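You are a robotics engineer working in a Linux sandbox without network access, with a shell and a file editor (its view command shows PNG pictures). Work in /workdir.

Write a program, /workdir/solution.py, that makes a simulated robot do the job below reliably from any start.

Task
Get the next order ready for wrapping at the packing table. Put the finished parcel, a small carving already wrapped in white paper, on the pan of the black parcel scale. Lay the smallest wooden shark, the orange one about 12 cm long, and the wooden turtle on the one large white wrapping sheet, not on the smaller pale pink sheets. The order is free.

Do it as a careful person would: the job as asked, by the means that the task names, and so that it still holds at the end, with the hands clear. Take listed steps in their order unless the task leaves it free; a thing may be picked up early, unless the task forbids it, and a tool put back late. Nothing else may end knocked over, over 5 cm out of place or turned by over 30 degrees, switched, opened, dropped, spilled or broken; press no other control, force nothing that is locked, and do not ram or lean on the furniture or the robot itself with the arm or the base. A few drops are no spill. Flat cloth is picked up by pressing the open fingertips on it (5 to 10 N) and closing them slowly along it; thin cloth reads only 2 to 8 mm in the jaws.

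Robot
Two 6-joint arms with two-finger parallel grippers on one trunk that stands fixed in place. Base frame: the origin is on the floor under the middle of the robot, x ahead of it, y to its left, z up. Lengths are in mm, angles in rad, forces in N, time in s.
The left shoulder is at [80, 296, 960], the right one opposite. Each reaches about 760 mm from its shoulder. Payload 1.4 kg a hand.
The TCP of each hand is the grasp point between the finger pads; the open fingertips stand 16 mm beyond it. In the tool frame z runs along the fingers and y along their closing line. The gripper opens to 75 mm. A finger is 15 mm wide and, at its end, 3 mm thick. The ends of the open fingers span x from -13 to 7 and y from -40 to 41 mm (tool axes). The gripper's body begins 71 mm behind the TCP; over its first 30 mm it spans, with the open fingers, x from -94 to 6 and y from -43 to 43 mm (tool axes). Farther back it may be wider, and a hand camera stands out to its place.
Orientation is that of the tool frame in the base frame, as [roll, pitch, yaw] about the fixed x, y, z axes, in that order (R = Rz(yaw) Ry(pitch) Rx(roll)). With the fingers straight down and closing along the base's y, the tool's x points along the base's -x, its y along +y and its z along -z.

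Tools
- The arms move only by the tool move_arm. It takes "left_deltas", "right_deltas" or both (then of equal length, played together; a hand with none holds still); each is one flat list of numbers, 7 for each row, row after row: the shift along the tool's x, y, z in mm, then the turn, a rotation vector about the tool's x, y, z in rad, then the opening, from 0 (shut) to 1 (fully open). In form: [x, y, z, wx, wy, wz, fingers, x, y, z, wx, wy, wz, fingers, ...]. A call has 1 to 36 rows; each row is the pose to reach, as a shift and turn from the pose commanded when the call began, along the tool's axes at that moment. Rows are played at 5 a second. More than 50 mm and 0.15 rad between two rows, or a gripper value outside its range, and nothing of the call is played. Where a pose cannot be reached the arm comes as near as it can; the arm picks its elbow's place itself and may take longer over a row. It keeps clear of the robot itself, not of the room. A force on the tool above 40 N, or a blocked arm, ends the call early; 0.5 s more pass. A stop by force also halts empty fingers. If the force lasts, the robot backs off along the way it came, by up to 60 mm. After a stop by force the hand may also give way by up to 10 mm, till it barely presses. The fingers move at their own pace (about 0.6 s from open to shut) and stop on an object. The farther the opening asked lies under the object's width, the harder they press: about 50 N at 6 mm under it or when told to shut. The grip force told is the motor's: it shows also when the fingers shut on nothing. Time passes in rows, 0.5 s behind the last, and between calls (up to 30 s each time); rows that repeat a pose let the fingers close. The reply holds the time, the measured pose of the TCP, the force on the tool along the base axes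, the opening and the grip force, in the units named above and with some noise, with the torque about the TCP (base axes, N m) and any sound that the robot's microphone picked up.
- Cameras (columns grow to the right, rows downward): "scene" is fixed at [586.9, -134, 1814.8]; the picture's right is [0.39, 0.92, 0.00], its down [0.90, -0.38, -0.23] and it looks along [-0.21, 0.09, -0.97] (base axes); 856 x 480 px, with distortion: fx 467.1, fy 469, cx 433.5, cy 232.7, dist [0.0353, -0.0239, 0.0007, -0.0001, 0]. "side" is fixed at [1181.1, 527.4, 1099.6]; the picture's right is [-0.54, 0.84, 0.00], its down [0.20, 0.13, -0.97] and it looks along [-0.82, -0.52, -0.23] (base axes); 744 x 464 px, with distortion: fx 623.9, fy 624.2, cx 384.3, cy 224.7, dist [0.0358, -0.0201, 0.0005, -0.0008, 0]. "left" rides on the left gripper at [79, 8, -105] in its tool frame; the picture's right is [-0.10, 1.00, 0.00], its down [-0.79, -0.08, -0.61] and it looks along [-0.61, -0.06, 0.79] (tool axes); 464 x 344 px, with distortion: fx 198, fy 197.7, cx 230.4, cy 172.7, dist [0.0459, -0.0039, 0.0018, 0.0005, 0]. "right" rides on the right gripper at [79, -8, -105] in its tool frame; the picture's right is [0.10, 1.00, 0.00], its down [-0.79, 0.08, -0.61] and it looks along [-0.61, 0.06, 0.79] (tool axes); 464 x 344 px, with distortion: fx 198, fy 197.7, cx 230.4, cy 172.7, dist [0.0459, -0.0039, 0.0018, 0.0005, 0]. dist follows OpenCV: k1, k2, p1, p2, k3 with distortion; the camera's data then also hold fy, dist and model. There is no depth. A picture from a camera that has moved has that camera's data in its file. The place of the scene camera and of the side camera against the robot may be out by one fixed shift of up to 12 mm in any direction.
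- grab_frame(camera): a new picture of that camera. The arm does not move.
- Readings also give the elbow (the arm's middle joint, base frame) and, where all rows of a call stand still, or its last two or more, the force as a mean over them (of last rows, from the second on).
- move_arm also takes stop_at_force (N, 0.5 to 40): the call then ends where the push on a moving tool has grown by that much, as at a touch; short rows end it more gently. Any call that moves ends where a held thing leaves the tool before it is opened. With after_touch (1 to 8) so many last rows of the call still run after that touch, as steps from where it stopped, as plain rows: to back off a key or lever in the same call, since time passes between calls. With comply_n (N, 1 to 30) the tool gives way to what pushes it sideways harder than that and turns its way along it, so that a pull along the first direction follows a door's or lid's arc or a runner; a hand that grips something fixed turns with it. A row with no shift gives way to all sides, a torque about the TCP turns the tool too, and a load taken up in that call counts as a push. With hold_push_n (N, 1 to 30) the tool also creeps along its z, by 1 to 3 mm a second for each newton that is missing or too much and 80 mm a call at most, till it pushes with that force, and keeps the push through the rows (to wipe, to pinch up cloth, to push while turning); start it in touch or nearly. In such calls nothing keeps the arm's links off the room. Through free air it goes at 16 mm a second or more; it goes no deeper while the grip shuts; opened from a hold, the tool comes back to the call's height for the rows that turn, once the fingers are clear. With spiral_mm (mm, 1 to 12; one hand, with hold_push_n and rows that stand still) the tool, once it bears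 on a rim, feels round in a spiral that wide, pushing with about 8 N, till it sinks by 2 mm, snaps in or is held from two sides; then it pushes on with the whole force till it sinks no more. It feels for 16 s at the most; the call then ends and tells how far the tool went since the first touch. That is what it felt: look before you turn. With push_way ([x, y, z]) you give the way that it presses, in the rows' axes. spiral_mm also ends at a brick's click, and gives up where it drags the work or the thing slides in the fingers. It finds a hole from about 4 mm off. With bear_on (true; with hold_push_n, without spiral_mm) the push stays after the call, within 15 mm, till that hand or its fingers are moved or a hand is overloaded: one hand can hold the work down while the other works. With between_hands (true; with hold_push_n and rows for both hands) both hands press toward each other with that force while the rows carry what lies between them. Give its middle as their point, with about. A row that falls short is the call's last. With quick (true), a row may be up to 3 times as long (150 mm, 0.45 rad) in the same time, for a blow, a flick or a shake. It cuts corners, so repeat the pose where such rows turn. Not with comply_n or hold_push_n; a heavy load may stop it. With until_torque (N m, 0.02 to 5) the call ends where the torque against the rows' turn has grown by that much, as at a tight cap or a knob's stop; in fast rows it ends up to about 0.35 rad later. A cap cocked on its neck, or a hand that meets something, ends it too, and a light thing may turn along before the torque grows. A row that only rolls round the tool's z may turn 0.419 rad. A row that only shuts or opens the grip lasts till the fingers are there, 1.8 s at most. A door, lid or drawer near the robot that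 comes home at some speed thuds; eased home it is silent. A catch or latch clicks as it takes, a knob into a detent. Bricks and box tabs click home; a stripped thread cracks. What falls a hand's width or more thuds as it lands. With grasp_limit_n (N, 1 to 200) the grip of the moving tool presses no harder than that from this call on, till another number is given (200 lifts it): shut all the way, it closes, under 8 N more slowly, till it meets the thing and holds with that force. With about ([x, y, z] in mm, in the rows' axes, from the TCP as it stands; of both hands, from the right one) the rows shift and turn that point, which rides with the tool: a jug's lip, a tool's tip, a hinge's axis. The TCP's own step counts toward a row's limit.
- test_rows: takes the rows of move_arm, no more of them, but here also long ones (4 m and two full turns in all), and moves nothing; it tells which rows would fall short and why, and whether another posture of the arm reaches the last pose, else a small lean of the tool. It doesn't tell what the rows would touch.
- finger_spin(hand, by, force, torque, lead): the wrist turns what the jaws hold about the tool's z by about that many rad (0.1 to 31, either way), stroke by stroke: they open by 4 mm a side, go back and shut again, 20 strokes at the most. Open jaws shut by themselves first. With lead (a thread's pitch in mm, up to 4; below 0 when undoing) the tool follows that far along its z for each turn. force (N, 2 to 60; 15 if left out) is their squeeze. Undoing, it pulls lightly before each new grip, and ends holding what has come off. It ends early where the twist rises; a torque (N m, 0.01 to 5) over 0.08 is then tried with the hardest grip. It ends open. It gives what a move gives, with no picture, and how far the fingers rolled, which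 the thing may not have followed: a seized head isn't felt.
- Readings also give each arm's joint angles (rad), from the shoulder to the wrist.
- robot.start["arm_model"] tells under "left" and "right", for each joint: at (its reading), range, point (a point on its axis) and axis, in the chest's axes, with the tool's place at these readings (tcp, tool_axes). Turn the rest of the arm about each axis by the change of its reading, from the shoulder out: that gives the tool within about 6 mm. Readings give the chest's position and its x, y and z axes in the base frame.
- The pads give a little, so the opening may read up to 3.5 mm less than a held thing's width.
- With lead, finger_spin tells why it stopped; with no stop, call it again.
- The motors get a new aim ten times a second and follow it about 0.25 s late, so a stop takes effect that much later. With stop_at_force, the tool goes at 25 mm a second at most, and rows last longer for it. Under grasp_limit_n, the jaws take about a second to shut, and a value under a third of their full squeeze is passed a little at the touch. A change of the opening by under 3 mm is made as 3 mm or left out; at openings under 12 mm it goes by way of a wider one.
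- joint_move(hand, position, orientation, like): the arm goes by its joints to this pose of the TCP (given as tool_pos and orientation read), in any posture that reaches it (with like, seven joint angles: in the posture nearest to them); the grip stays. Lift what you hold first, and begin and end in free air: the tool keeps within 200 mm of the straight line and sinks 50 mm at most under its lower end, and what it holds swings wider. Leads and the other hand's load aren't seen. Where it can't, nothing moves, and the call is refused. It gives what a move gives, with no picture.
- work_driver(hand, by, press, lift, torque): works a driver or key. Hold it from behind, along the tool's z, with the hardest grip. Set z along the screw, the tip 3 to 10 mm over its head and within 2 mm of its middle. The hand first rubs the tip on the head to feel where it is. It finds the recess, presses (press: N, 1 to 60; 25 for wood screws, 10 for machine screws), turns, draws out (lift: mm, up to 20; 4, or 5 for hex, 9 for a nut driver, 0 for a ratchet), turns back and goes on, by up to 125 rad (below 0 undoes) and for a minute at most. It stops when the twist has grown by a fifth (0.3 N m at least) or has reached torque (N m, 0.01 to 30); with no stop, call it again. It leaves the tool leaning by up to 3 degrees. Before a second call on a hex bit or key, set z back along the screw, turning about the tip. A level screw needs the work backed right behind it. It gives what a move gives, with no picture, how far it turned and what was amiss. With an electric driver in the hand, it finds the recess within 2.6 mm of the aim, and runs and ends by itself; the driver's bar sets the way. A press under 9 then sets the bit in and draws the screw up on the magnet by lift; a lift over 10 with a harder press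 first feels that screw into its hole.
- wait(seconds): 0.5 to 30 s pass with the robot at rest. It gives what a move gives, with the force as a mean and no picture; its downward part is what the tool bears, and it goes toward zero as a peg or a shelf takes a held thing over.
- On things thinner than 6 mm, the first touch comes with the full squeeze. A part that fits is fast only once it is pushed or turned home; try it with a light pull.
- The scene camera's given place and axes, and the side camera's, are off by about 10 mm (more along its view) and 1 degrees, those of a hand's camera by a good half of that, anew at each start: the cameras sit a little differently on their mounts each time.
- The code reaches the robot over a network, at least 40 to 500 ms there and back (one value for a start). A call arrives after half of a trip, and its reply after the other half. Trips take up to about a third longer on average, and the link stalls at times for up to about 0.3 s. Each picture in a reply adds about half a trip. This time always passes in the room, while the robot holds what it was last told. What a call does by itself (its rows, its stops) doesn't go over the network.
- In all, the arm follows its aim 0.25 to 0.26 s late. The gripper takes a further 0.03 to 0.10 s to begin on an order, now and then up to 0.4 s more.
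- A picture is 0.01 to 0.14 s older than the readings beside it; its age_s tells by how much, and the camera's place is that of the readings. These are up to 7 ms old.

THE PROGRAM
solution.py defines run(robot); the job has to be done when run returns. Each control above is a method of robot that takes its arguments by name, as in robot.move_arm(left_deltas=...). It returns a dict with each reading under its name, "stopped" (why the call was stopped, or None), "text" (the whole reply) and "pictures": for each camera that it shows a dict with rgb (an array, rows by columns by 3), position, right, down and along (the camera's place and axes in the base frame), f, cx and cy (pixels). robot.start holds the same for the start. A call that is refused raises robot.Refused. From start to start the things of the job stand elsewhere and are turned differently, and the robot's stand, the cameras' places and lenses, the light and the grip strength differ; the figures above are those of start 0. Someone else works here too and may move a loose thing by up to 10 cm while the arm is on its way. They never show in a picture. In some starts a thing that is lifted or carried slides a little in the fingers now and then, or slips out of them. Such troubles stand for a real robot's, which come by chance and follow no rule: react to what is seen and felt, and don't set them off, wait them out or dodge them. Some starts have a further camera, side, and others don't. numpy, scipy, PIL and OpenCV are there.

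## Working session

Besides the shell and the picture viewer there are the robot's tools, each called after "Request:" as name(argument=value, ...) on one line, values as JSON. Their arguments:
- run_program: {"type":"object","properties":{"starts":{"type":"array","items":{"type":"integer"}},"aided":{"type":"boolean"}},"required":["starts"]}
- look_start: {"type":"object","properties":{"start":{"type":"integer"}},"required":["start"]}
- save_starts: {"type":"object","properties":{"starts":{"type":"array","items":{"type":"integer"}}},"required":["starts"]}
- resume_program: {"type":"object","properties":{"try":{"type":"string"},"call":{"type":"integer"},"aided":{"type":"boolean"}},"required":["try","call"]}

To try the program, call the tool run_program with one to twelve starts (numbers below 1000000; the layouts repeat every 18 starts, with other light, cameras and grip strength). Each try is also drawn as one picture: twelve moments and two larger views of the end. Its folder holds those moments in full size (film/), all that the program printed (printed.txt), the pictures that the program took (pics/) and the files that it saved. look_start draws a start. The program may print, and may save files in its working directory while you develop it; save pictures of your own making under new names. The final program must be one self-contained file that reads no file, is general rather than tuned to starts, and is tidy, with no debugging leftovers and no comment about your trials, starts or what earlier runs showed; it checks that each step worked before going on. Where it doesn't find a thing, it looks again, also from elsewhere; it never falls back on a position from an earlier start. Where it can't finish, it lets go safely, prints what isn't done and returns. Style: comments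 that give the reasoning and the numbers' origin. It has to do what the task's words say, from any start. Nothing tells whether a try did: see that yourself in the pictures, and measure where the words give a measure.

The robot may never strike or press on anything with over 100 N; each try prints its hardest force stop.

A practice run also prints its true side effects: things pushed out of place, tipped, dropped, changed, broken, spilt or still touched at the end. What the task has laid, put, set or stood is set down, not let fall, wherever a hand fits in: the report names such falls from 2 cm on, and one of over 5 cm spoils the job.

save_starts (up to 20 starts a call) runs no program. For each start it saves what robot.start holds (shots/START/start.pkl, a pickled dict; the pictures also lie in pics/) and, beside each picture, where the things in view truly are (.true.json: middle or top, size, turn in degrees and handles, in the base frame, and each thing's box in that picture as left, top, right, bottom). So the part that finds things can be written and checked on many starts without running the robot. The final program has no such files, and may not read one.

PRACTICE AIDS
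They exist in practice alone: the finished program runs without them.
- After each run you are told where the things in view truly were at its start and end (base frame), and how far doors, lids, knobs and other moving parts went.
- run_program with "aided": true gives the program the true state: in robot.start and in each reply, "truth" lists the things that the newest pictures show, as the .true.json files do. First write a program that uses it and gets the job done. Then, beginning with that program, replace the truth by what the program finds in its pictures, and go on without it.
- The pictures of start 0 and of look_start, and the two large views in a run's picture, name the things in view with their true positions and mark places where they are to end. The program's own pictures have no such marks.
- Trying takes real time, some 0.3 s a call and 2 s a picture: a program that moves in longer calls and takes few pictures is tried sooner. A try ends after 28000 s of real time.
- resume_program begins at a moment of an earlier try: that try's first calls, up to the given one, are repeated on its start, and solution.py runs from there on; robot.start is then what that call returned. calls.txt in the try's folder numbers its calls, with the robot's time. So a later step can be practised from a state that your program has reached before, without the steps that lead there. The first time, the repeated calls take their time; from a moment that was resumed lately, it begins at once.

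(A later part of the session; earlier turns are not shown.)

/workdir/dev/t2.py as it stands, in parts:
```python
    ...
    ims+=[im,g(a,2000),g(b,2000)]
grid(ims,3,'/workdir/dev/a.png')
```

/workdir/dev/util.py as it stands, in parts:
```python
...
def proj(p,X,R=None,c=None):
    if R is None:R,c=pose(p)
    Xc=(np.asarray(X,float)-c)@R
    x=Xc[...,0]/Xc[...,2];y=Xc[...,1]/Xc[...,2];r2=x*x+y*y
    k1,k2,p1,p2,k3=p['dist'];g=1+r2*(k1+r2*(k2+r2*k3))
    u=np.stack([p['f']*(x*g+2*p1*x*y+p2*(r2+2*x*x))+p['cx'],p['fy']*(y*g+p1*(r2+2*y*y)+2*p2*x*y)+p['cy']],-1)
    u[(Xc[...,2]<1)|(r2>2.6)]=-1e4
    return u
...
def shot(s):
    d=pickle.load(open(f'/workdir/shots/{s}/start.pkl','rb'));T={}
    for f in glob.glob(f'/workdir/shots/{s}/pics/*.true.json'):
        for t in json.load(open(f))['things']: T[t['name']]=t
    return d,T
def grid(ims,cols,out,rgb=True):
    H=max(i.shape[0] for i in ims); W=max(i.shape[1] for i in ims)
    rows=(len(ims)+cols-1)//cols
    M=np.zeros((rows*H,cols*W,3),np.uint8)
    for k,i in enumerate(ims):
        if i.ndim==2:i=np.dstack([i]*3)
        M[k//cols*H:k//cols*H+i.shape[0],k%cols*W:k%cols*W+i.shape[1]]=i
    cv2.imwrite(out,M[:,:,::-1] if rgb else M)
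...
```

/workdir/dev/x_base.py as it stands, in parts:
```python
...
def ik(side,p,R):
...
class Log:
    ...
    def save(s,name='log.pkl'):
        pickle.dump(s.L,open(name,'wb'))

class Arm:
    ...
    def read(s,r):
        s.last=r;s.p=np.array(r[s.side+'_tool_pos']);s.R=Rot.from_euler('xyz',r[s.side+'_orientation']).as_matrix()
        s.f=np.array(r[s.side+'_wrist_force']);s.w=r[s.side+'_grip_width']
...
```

```bash
cd /workdir; cut -c1-135 runs/003_start13/printed.txt | sed 's/ left t / /; s/None//' | head -52; cat > dev/tags.py <<'E'
import pickle,sys
L=pickle.load(open(sys.argv[1]+'/log.pkl','rb'))
print([(i,r.get('tag'),list(r['pictures'])[0][0]) for i,(n,k,r) in enumerate(L) if n=='grab_frame'])
E
python3 dev/tags.py runs/003_start13
```

```text
shark {'yaw': -24, 'lean': 0, 's': 0, 'dv': 0, 'ro': 0, 'd': 420, 'cl': 999, 'q6': np.float64(0.47)}
above 2.3 cmd [456. 342. 900.] err [-0.2 -1.2  2.6] rot [ 0.23 -0.54  0.02] F [ 0.3 -1.1  1.1] w 53.0  0.0
hover 4.1 cmd [456. 342. 827.] err [ 1.8 -0.5  3.3] rot [ 0.24 -0.67 -0.1 ] F [ 2.  -0.5  1.4] w 53.0  0.1
mid 5.6 cmd [454.2 342.5 798.7] err [ 2.6 -0.7  4.8] rot [ 0.24 -0.67 -0.1 ] F [1.8 0.  1.1] w 53.0  0.0
low 7.5 cmd [453.4 342.7 767.2] err [ 3.9 -0.4  5.9] rot [ 0.27 -0.88 -0.09] F [ 0.5 -0.6  1.6] w 53.0  0.1
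probe 8.8 cmd [453.4 342.7 763.2] err [ 2.3 -0.3  5.1] rot [ 0.29 -0.57 -0.1 ] F [-1.6 -0.8  1.5] w 53.0  0.1
probe 10.1 cmd [453.4 342.7 759.2] err [ 3.2 -0.5  5.7] rot [ 0.27 -0.88 -0.09] F [0.6 0.3 1.6] w 53.0  0.1
probe 11.3 cmd [453.4 342.7 755.2] err [ 3.3 -0.3  9.3] rot [ 0.27 -0.88 -0.09] F [-1.4 -0.3  4.2] w 53.0  0.1
ease 12.7 cmd [453.4 342.7 759.2] err [ 3.1 -0.3  5.6] rot [ 0.27 -0.88 -0.09] F [-0.8 -0.4  2.5] w 53.0  0.4
ease 13.7 cmd [453.4 342.7 763.2] err [ 2.8 -0.5  1.9] rot [ 0.3  -0.82 -0.09] F [-1.8 -0.2  0.3] w 53.0  0.1
ease 14.8 cmd [453.4 342.7 767.2] err [ 0.  -0.9 -1.2] rot [ 0.19 -0.08 -0.1 ] F [-1.3  0.2 -0.2] w 53.0  0.0
ease 15.9 cmd [453.4 342.7 771.2] err [-2.8 -0.7 -4.6] rot [ 0.17  0.61 -0.1 ] F [-1.5 -0.6 -1.3] w 53.0  0.0
shut 20.1 cmd [453.4 342.7 771.2] err [-1.2 -0.8 -3.1] rot [-0.02  0.45 -0.1 ] F [ 0.8 -1.2 -0.2] w 21.8  15.8
lift 22.3 cmd [453.4 342.7 826.2] err [-4.4 -1.1 -8.3] rot [-0.03  1.14 -0.09] F [ 0.9 -0.9 -2.3] w 21.8  15.7
carry 26.0 cmd [505.   29.  826.2] err [ 0.4 51.7  7.3] rot [-1.81 -3.14 -4.26] F [-8.3  4.2  0. ] w 21.8  15.6
down 28.6 cmd [505.   29.  773.1] err [-7.  54.9  2.7] rot [-0.51 -0.5  -4.33] F [ 3.3 -1.6  0.3] w 21.8  16.6
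probe 30.4 cmd [505.   29.  769.1] err [-9.5 56.4  0.6] rot [-0.21  0.01 -4.27] F [ 1.9 -1.1 -0.7] w 21.8  15.9
probe 32.6 cmd [505.   29.  765.1] err [-7.6 55.3  4. ] rot [-0.4  -0.5  -4.28] F [11.4 -5.2  0.9] w 21.8  15.7
open 34.5 cmd [505.   29.  765.1] err [-8.  55.1  4.4] rot [-0.4  -0.5  -4.28] F [-6.3  4.5  0.7] w 53.0  0.0
up 36.6 cmd [505.   29.  835.1] err [  3.9  50.5 -13.1] rot [-1.54 -3.44 -4.37] F [ 1.2 -0.2 -2.6] w 53.0  0.1
turtle {'yaw': 109, 'lean': 0, 's': 0, 'dv': 0, 'ro': 0, 'd': 463, 'cl': 999, 'q6': np.float64(-1.3)}
above 40.7 cmd [471. 529. 900.] err [26.7 -9.6 -8.6] rot [  1.4   -1.79 -19.43] F [ 0.3  0.2 -1.1] w 67.9  0.1
hover 42.5 cmd [471. 529. 827.] err [ 21.7 -13.  -20.1] rot [ -0.32   0.16 -19.47] F [ 7.1  4.7 -0.6] w 67.9  0.1
mid 44.0 cmd [449.3 542.  822.1] err [ 28.9  -7.4 -19.5] rot [ -0.19   0.06 -19.13] F [ 6.9  4.9 -0.1] w 67.9  0.0
low 45.9 cmd [442.1 536.4 791.5] err [ 27.6  -5.3 -17.3] rot [ -0.1   -0.11 -19.13] F [ 6.2  3.8 -1.1] w 67.9  0.0
probe 47.2 cmd [442.1 536.4 787.5] err [ 28.4  -4.5 -13.8] rot [  0.05  -0.32 -19.18] F [6.7 3.1 0.2] w 67.9  0.1
ease 48.5 cmd [442.1 536.4 791.5] err [ 28.2  -4.6 -17.5] rot [  0.05  -0.32 -19.18] F [ 5.   3.6 -1.7] w 67.9  0.1
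ease 49.6 cmd [442.1 536.4 795.5] err [ 27.6  -5.3 -20. ] rot [ -0.08  -0.22 -19.18] F [ 5.1  2.3 -1.4] w 67.9  0.1
ease 50.7 cmd [442.1 536.4 799.5] err [ 25.   -6.6 -21.9] rot [ -0.57   0.29 -19.07] F [ 1.5  0.  -1.7] w 67.9  0.1
shut 55.0 cmd [442.1 536.4 799.5] err [28.9 -6.  -9. ] rot [ -0.27  -0.84 -19.18] F [4.2 3.6 2.8] w 12.1 stopped in row 5 (left 
lift 57.1 cmd [442.1 536.4 854.5] err [ 26.1  -8.1 -19.7] rot [ -1.3    0.11 -19.07] F [-0.7 -0.7 -2. ] w 0.0  0.1
via 59.9 cmd [465.  380.  854.5] err [-25.1  -3.3 -13.2] rot [ -1.06  -0.27 -19.18] F [ 7.4  2.2 -1.3] w 0.0  0.1
carry 64.0 cmd [505.  169.  854.5] err [-96.4  -5.   -6.4] rot [ -0.54  -0.9  -19.  ] F [-4.6  2.  -1.3] w 0.0  0.0
down 66.5 cmd [505.  169.  795.5] err [-92.5  -7.   -3.1] rot [ -0.61  -1.36 -19.12] F [0.  0.1 1.7] w 0.0  0.0
probe 67.8 cmd [505.  169.  791.5] err [-93.5  -6.9  -2.9] rot [ -0.61  -1.36 -19.12] F [ 0.5 -0.1  2.1] w 0.0  0.1
probe 69.1 cmd [505.  169.  787.5] err [-92.7  -7.2  -2.9] rot [ -0.61  -1.36 -19.12] F [-0.5 -0.2  1.2] w 0.0  0.0
probe 70.3 cmd [505.  169.  783.5] err [-92.8  -7.4  -3.1] rot [ -0.59  -1.24 -19.12] F [-0.5  0.3  1.5] w 0.0  0.2
probe 71.6 cmd [505.  169.  779.5] err [-92.8  -7.   -4. ] rot [ -0.59  -1.24 -19.12] F [ 1.4 -0.1  1.5] w 0.0  0.0
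probe 72.9 cmd [505.  169.  775.5] err [-92.4  -7.5  -2.6] rot [ -0.61  -1.36 -19.12] F [0.2 0.4 1.9] w 0.0  0.0
open 75.2 cmd [505.  169.  775.5] err [-94.5  -6.   -5.4] rot [ -0.55  -1.02 -19.  ] F [-1.4  0.1  1.2] w 67.9  0.0
up 77.4 cmd [505.  169.  845.5] err [-99.6  -3.9 -15.1] rot [ -0.38   0.36 -19.11] F [ 0.5  0.6 -0.6] w 67.9  0.1
 80.5 cmd [300. 330. 950.] err [-31.   54.7 -10.8] rot [  0.23  -0.56 -19.  ] F [2.  0.  0.3] w 67.9  0.2
out right t 82.6 cmd [ 282.4 -272.  1002.9] err [ 2.1  0.3 -1.3] rot [-0.32 -0.12  0.15] F [ 1.8 -0.1  0.6] w 74.9  0.0
scale right t 84.9 cmd [ 437. -290.  900.] err [-3.9 -0.2  2.4] rot [-0.21  0.23 -0.09] F [-5.5  0.2 -0.2] w 74.9  0.0
parcel far right t 86.6 cmd [ 490. -259.  880.] err [-0.8 -2.2  3.2] rot [-0.09 -0.4   0.09] F [-7.1 -1.  -0.7] w 74.9  0.1
parcel {'yaw': -51, 'lean': 40, 's': 0, 'dv': 0, 'ro': 0, 'd': 501, 'cl': 121, 'q6': np.float64(0.97)}
above right t 90.0 cmd [ 631. -248.  866.] err [ 0.7 -1.4  1.3] rot [ 0.23 -0.18  0.22] F [-7.9 -2.3 -0.7] w 74.9  0.1
hover right t 91.6 cmd [ 641. -248.  831.] err [-1.9 -0.1  4.4] rot [0.18 0.06 0.15] F [-2. -1.  0.] w 74.9  0.0
mid right t 93.1 cmd [ 642.9 -247.9  801.6] err [ 2.1  0.6 10.1] rot [ 0.39 -0.84  0.16] F [5.8 0.6 0.1] w 74.9  0.1
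low right t 95.0 cmd [ 638.9 -248.6  765.9] err [2.5 0.8 8.3] rot [ 0.34 -0.77  0.2 ] F [1.7 1.1 1.8] w 74.9  0.0
probe right t 96.3 cmd [ 638.9 -248.6  761.9] err [2.  0.7 7.5] rot [ 0.29 -0.53  0.13] F [-0.7 -0.6  0.5] w 74.9  0.0
shut right t 99.8 cmd [ 638.9 -248.6  761.9] err [ 1.4 -0.4  3. ] rot [-0.18 -0.4   0.2 ] F [3.4 1.4 0.7] w 51.1  25.5
[(2, 'shark high', 'l'), (4, 'shark hover', 'l'), (6, 'shark mid', 'l'), (11, 'shark bottom', 'l'), (17, 'shark shut', 'l'), (19, 'shark lifted', 'l'), (21, 'shark carried', 'l'), (22, 'shark carried', 's'), (26, 'shark set', 'l'), (28, 'shark opened', 'l'), (30, 'shark left', 'l'), (32, 'turtle high', 'l'), (34, 'turtle hover', 'l'), (36, 'turtle mid', 'l'), (39, 'turtle bottom', 'l'), (44, 'turtle shut', 'l'), (46, 'turtle lifted', 'l'), (49, 'turtle carried', 'l'), (50, 'turtle carried', 's'), (57, 'turtle set', 'l'), (59, 'turtle opened', 'l'), (61, 'turtle left', 'l'), (65, 'scale', 'r'), (67, 'parcel far', 'r'), (69, 'parcel high', 'r'), (71, 'parcel hover', 'r'), (73, 'parcel mid', 'r'), (76, 'parcel bottom', 'r'), (78, 'parcel shut', 'r'), (80, 'parcel lifted', 'r'), (83, 'parcel carried', 'r'), (84, 'parcel carried', 's'), (90, 'parcel set', 'r'), (92, 'parcel opened', 'r'), (94, 'parcel left', 'r'), (96, 'end', 's')]
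```

```bash
cd /workdir; cat > dev/tagmont.py <<'E'
import sys
sys.path.insert(0,'/workdir/dev')
from util import *
out=sys.argv[1];cols=int(sys.argv[2]);tags=sys.argv[3].split(',');ims=[]
for run in sys.argv[4:]:
    L=pickle.load(open(run+'/log.pkl','rb'))
    for i,(n,k,r) in enumerate(L):
        if r.get('tag') in tags:
            for c,p in r['pictures'].items():
                if c in('left','right'):
                    im=p['rgb'].copy();cv2.putText(im,f"{i} {r['tag']}",(5,335),0,0.6,(0,255,0),2);ims.append(im)
grid(ims,cols,out)
E
python3 dev/tagmont.py dev/a.png 4 "scale,parcel far,parcel hover,parcel bottom" runs/003_start0 runs/003_start5 runs/003_start13; python3 dev/tagmont.py dev/b.png 4 "shark bottom,shark lifted,turtle bottom,turtle lifted" runs/003_start0 runs/003_start5; python3 - <<'E'
import pickle
L=pickle.load(open('/workdir/runs/003_start13/log.pkl','rb'))
print(L[43][2]['stopped']); print([l for l in L[20][2]['text'].split('\n') if not l.startswith(('left_','right_','chest'))])
print(L[2][2]['text'],L[2][2]['taken'])
E
```

```text
stopped in row 5 (left hand): the held thing left the tool; the commanded pose is now the measured one
['clock: 26.0', 'left hand out of reach, approached as far as the arm can: row 14 (row 14: joint 4 at its end (1 is at the shoulder); short by 17.0 mm and 0.017 rad)', "left joints allow a turn about the tool's z of: [0.175, -1.745]"]
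taken 
```

View /workdir/dev/a.png

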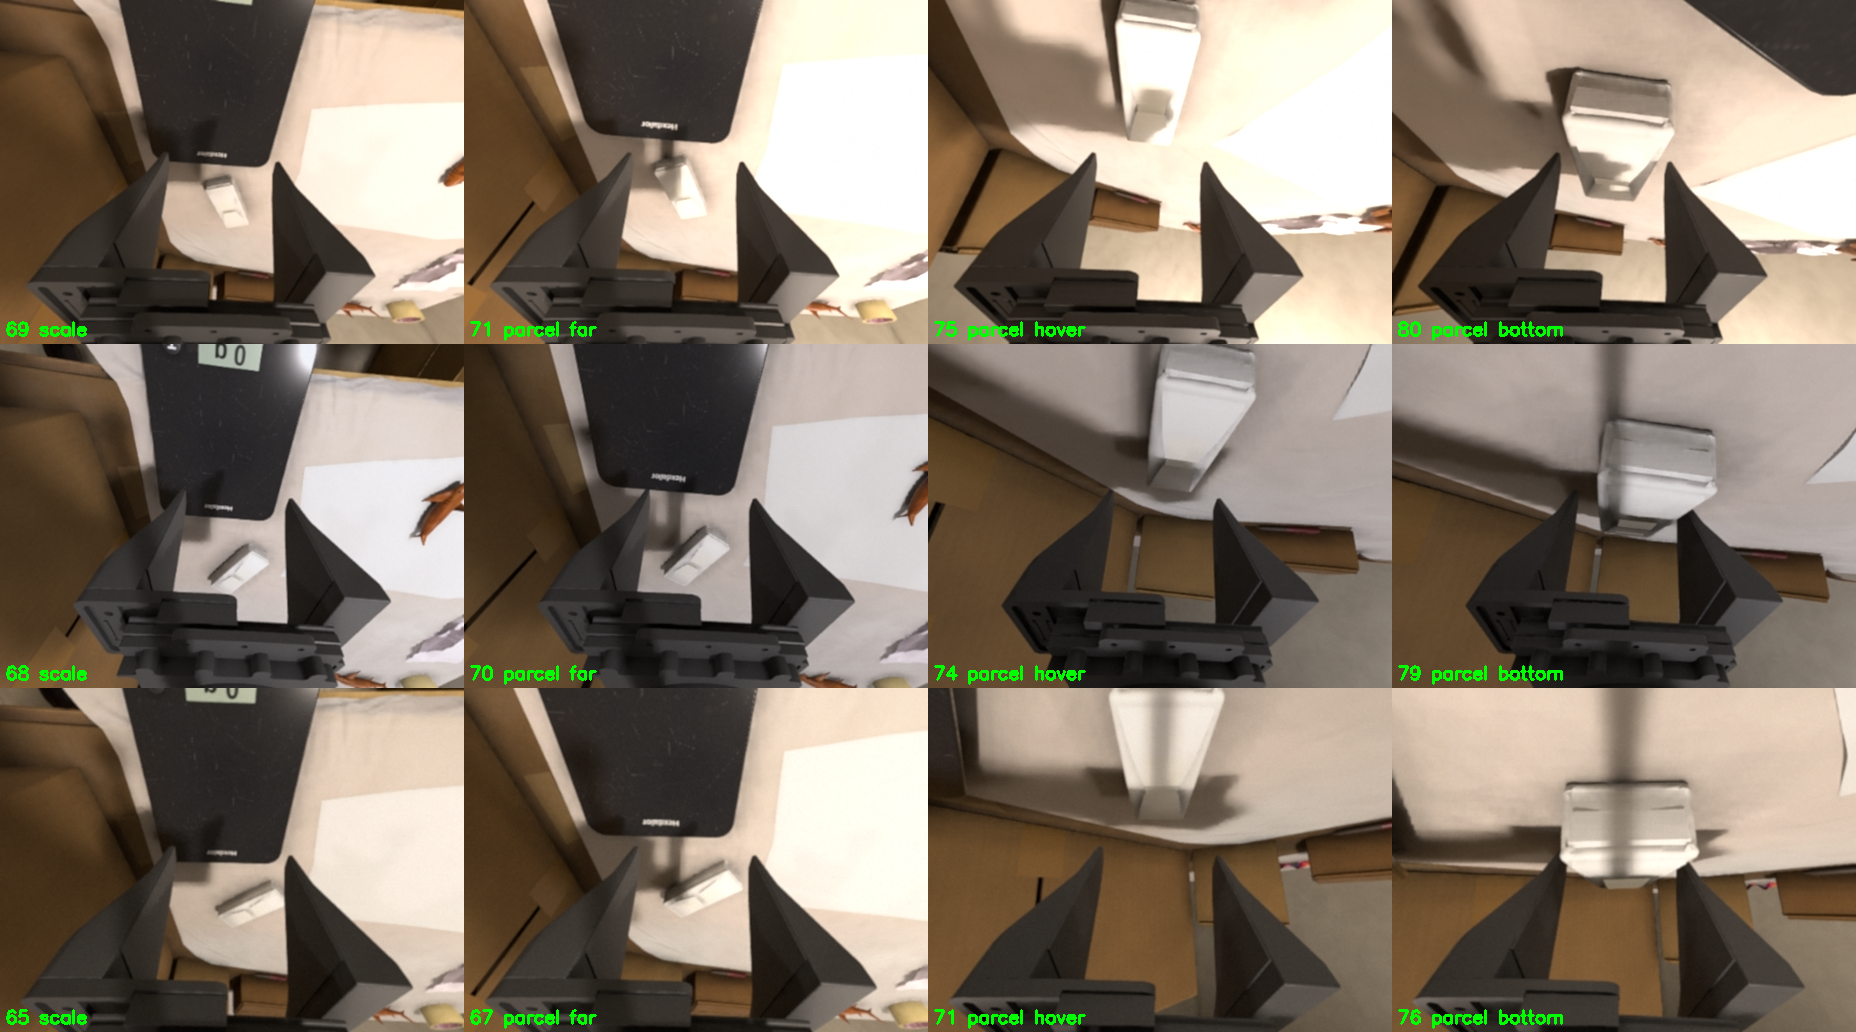

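View /workdir/dev/b.png

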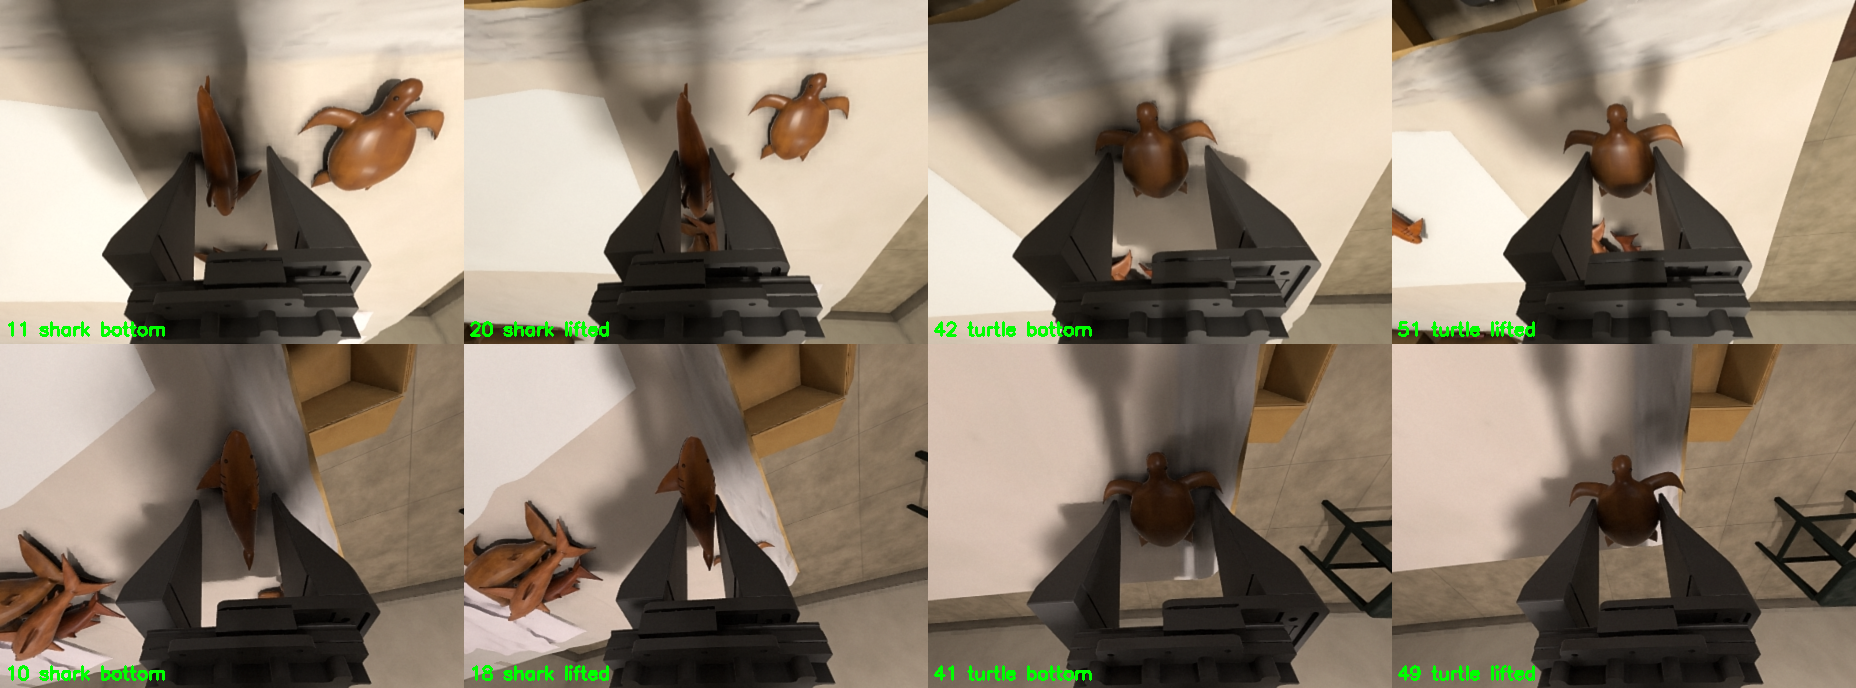

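```bash
cd /workdir/dev; cat > t4.py <<'E'
from util import *
ims=[]
for run in ('003_start0','003_start5','003_start13'):
    L=pickle.load(open(f'../runs/{run}/log.pkl','rb'))
    for i,(n,k,r) in enumerate(L):
        if r.get('tag') in ('parcel far','parcel mid'):
            im=r['pictures']['right']['rgb'][:250,70:390]
            f=cv2.GaussianBlur(im.astype(np.float32),(0,0),1.0)+4
            l=np.log(f)
            a=l[...,0]-l[...,1];b=l[...,1]-l[...,2]
            m=f.min(2)>90
            a-=np.median(a[m]);b-=np.median(b[m])
            g=lambda v,k:np.clip(128+v*k,0,255).astype(np.uint8)
            ims+=[im,g(a,1500),g(b,1500)]
grid(ims,6,'/workdir/dev/a.png')
E
python3 t4.py
```

```text
(no output)
```

View /workdir/dev/a.png

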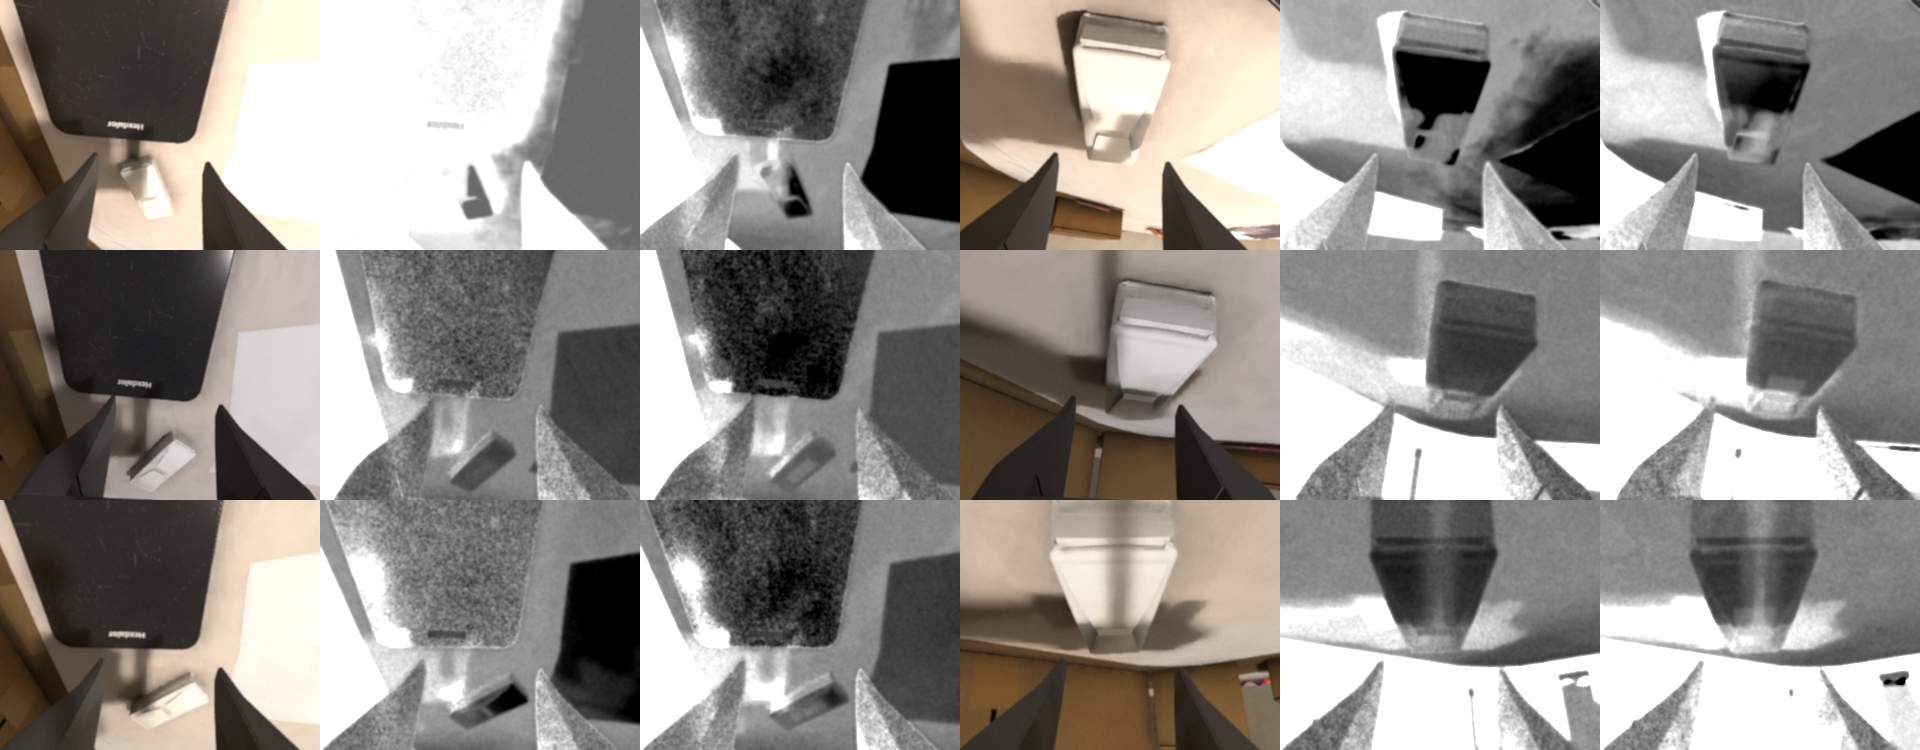

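```bash
cd /workdir/dev; cat > t5.py <<'E'
from util import *
exec(open('x_base.py').read())
from PIL import Image, ImageDraw
W=300;img=Image.new('RGB',(W*6,240*2),'white');dr=ImageDraw.Draw(img)
cols=['red','green','blue']
for ri,run in enumerate(('003_start0','003_start5','003_start13')):
    L=pickle.load(open(f'../runs/{run}/log.pkl','rb'))
    prev={};bad=set()
    for i,(n,k,r) in enumerate(L):
        if 'cmd' not in r: continue
        side,p,R,tag=r['cmd']
        if 'out of reach' in r['text'] or r['stopped']: bad.add(side)
        if side in bad: continue
        qc,d=ik(side,p,R)
        qm,_=ik(side,np.array(r[side+'_tool_pos']),Rot.from_euler('xyz',r[side+'_orientation']).as_matrix())
        if side in prev and tag not in('probe','open','ease','shut'):
            dq=np.degrees(qm-prev[side]);lag=np.degrees(qm-qc)
            for j in range(6):
                x=W*j+W/2+np.arcsinh(dq[j]*2)*25;y=120+240*(side=='right')-lag[j]*60
                dr.ellipse([x-2,y-2,x+2,y+2],fill=cols[ri])
        prev[side]=qm
for j in range(6):
    for s in (0,1):
        dr.line([W*j+W/2,240*s,W*j+W/2,240*s+235],fill='gray')
        for v in (-1,0,1):dr.line([W*j+5,120+240*s-60*v,W*j+W-5,120+240*s-60*v],fill='gray' if v==0 else (220,220,220))
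img.save('a.png')
E
python3 t5.py
```

```text
(no output)
```

View /workdir/dev/a.png

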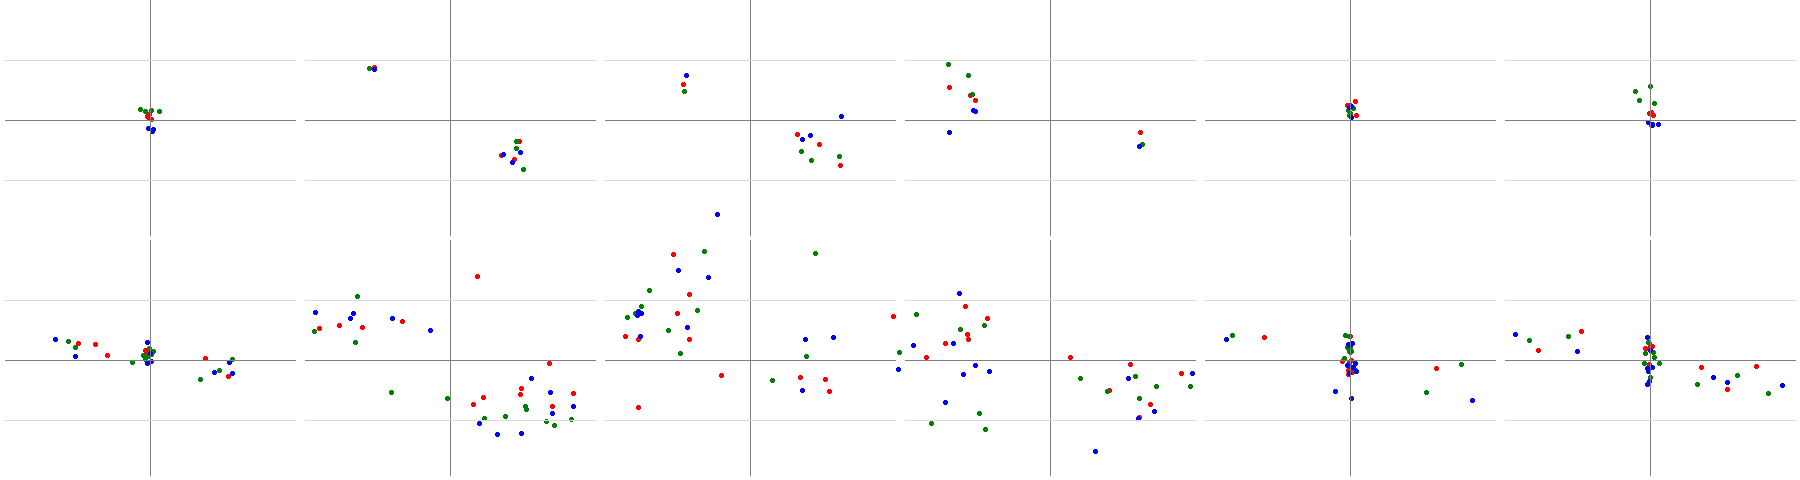

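```bash
cd /workdir/dev; cat > t6.py <<'E'
from util import *
L=pickle.load(open('../runs/002_start0/log.pkl','rb'))
def og(p,c,yaw,z,s=3.2,h=70):
    a=np.radians(yaw);U,V=np.meshgrid(np.arange(-h,h,1/s),np.arange(h,-h,-1/s))
    X=np.stack([c[0]+U*np.cos(a)-V*np.sin(a),c[1]+U*np.sin(a)+V*np.cos(a),np.full_like(U,z)],-1)
    u=proj(p,X).astype(np.float32);im=cv2.remap(p['rgb'],u[...,0],u[...,1],cv2.INTER_CUBIC)
    for k in range(-60,61,20):
        q=int((k+h)*s);im[q,::4]=(0,0,255);im[::4,q]=(0,0,255)
    return im
ims=[og(L[i][2]['pictures']['left'],(448,418),173,760) for i in (5,26)]
ims+=[og(L[i][2]['pictures']['left'],(451,328),2,765) for i in (21,26)]
for s,n in ((0,'turtle'),(8,'turtle'),(4,'orange shark'),(5,'orange shark')):
    d,T=shot(s);p=d['pictures']['side'];t=T[f'wooden {n} carving']
    u=proj(p,np.array([t['centre']]))[0];print(s,u,t['yaw'],np.linalg.norm(p['position']-t['centre'])/p['f'],p['position'])
    im=cv2.getRectSubPix(p['rgb'],(140,140),tuple(u));ims.append(cv2.resize(im,None,fx=3.2,fy=3.2,interpolation=cv2.INTER_CUBIC))
grid(ims,4,'a.png')
E
python3 t6.py
```

```text
0 [641.54 369.17] 173.0 1.3054656781339327 [1181.1  527.4 1099.6]
8 [599.26 396.88] 80.0 1.1527518962488954 [ 962.1  857.2 1142.1]
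4 [599.43 254.34] -102.0 1.7860028719167556 [1238.6 -287.9 1147.4]
5 [302.44 332.6 ] -110.0 1.1356345399344236 [  54.9  924.1 1051. ]
```

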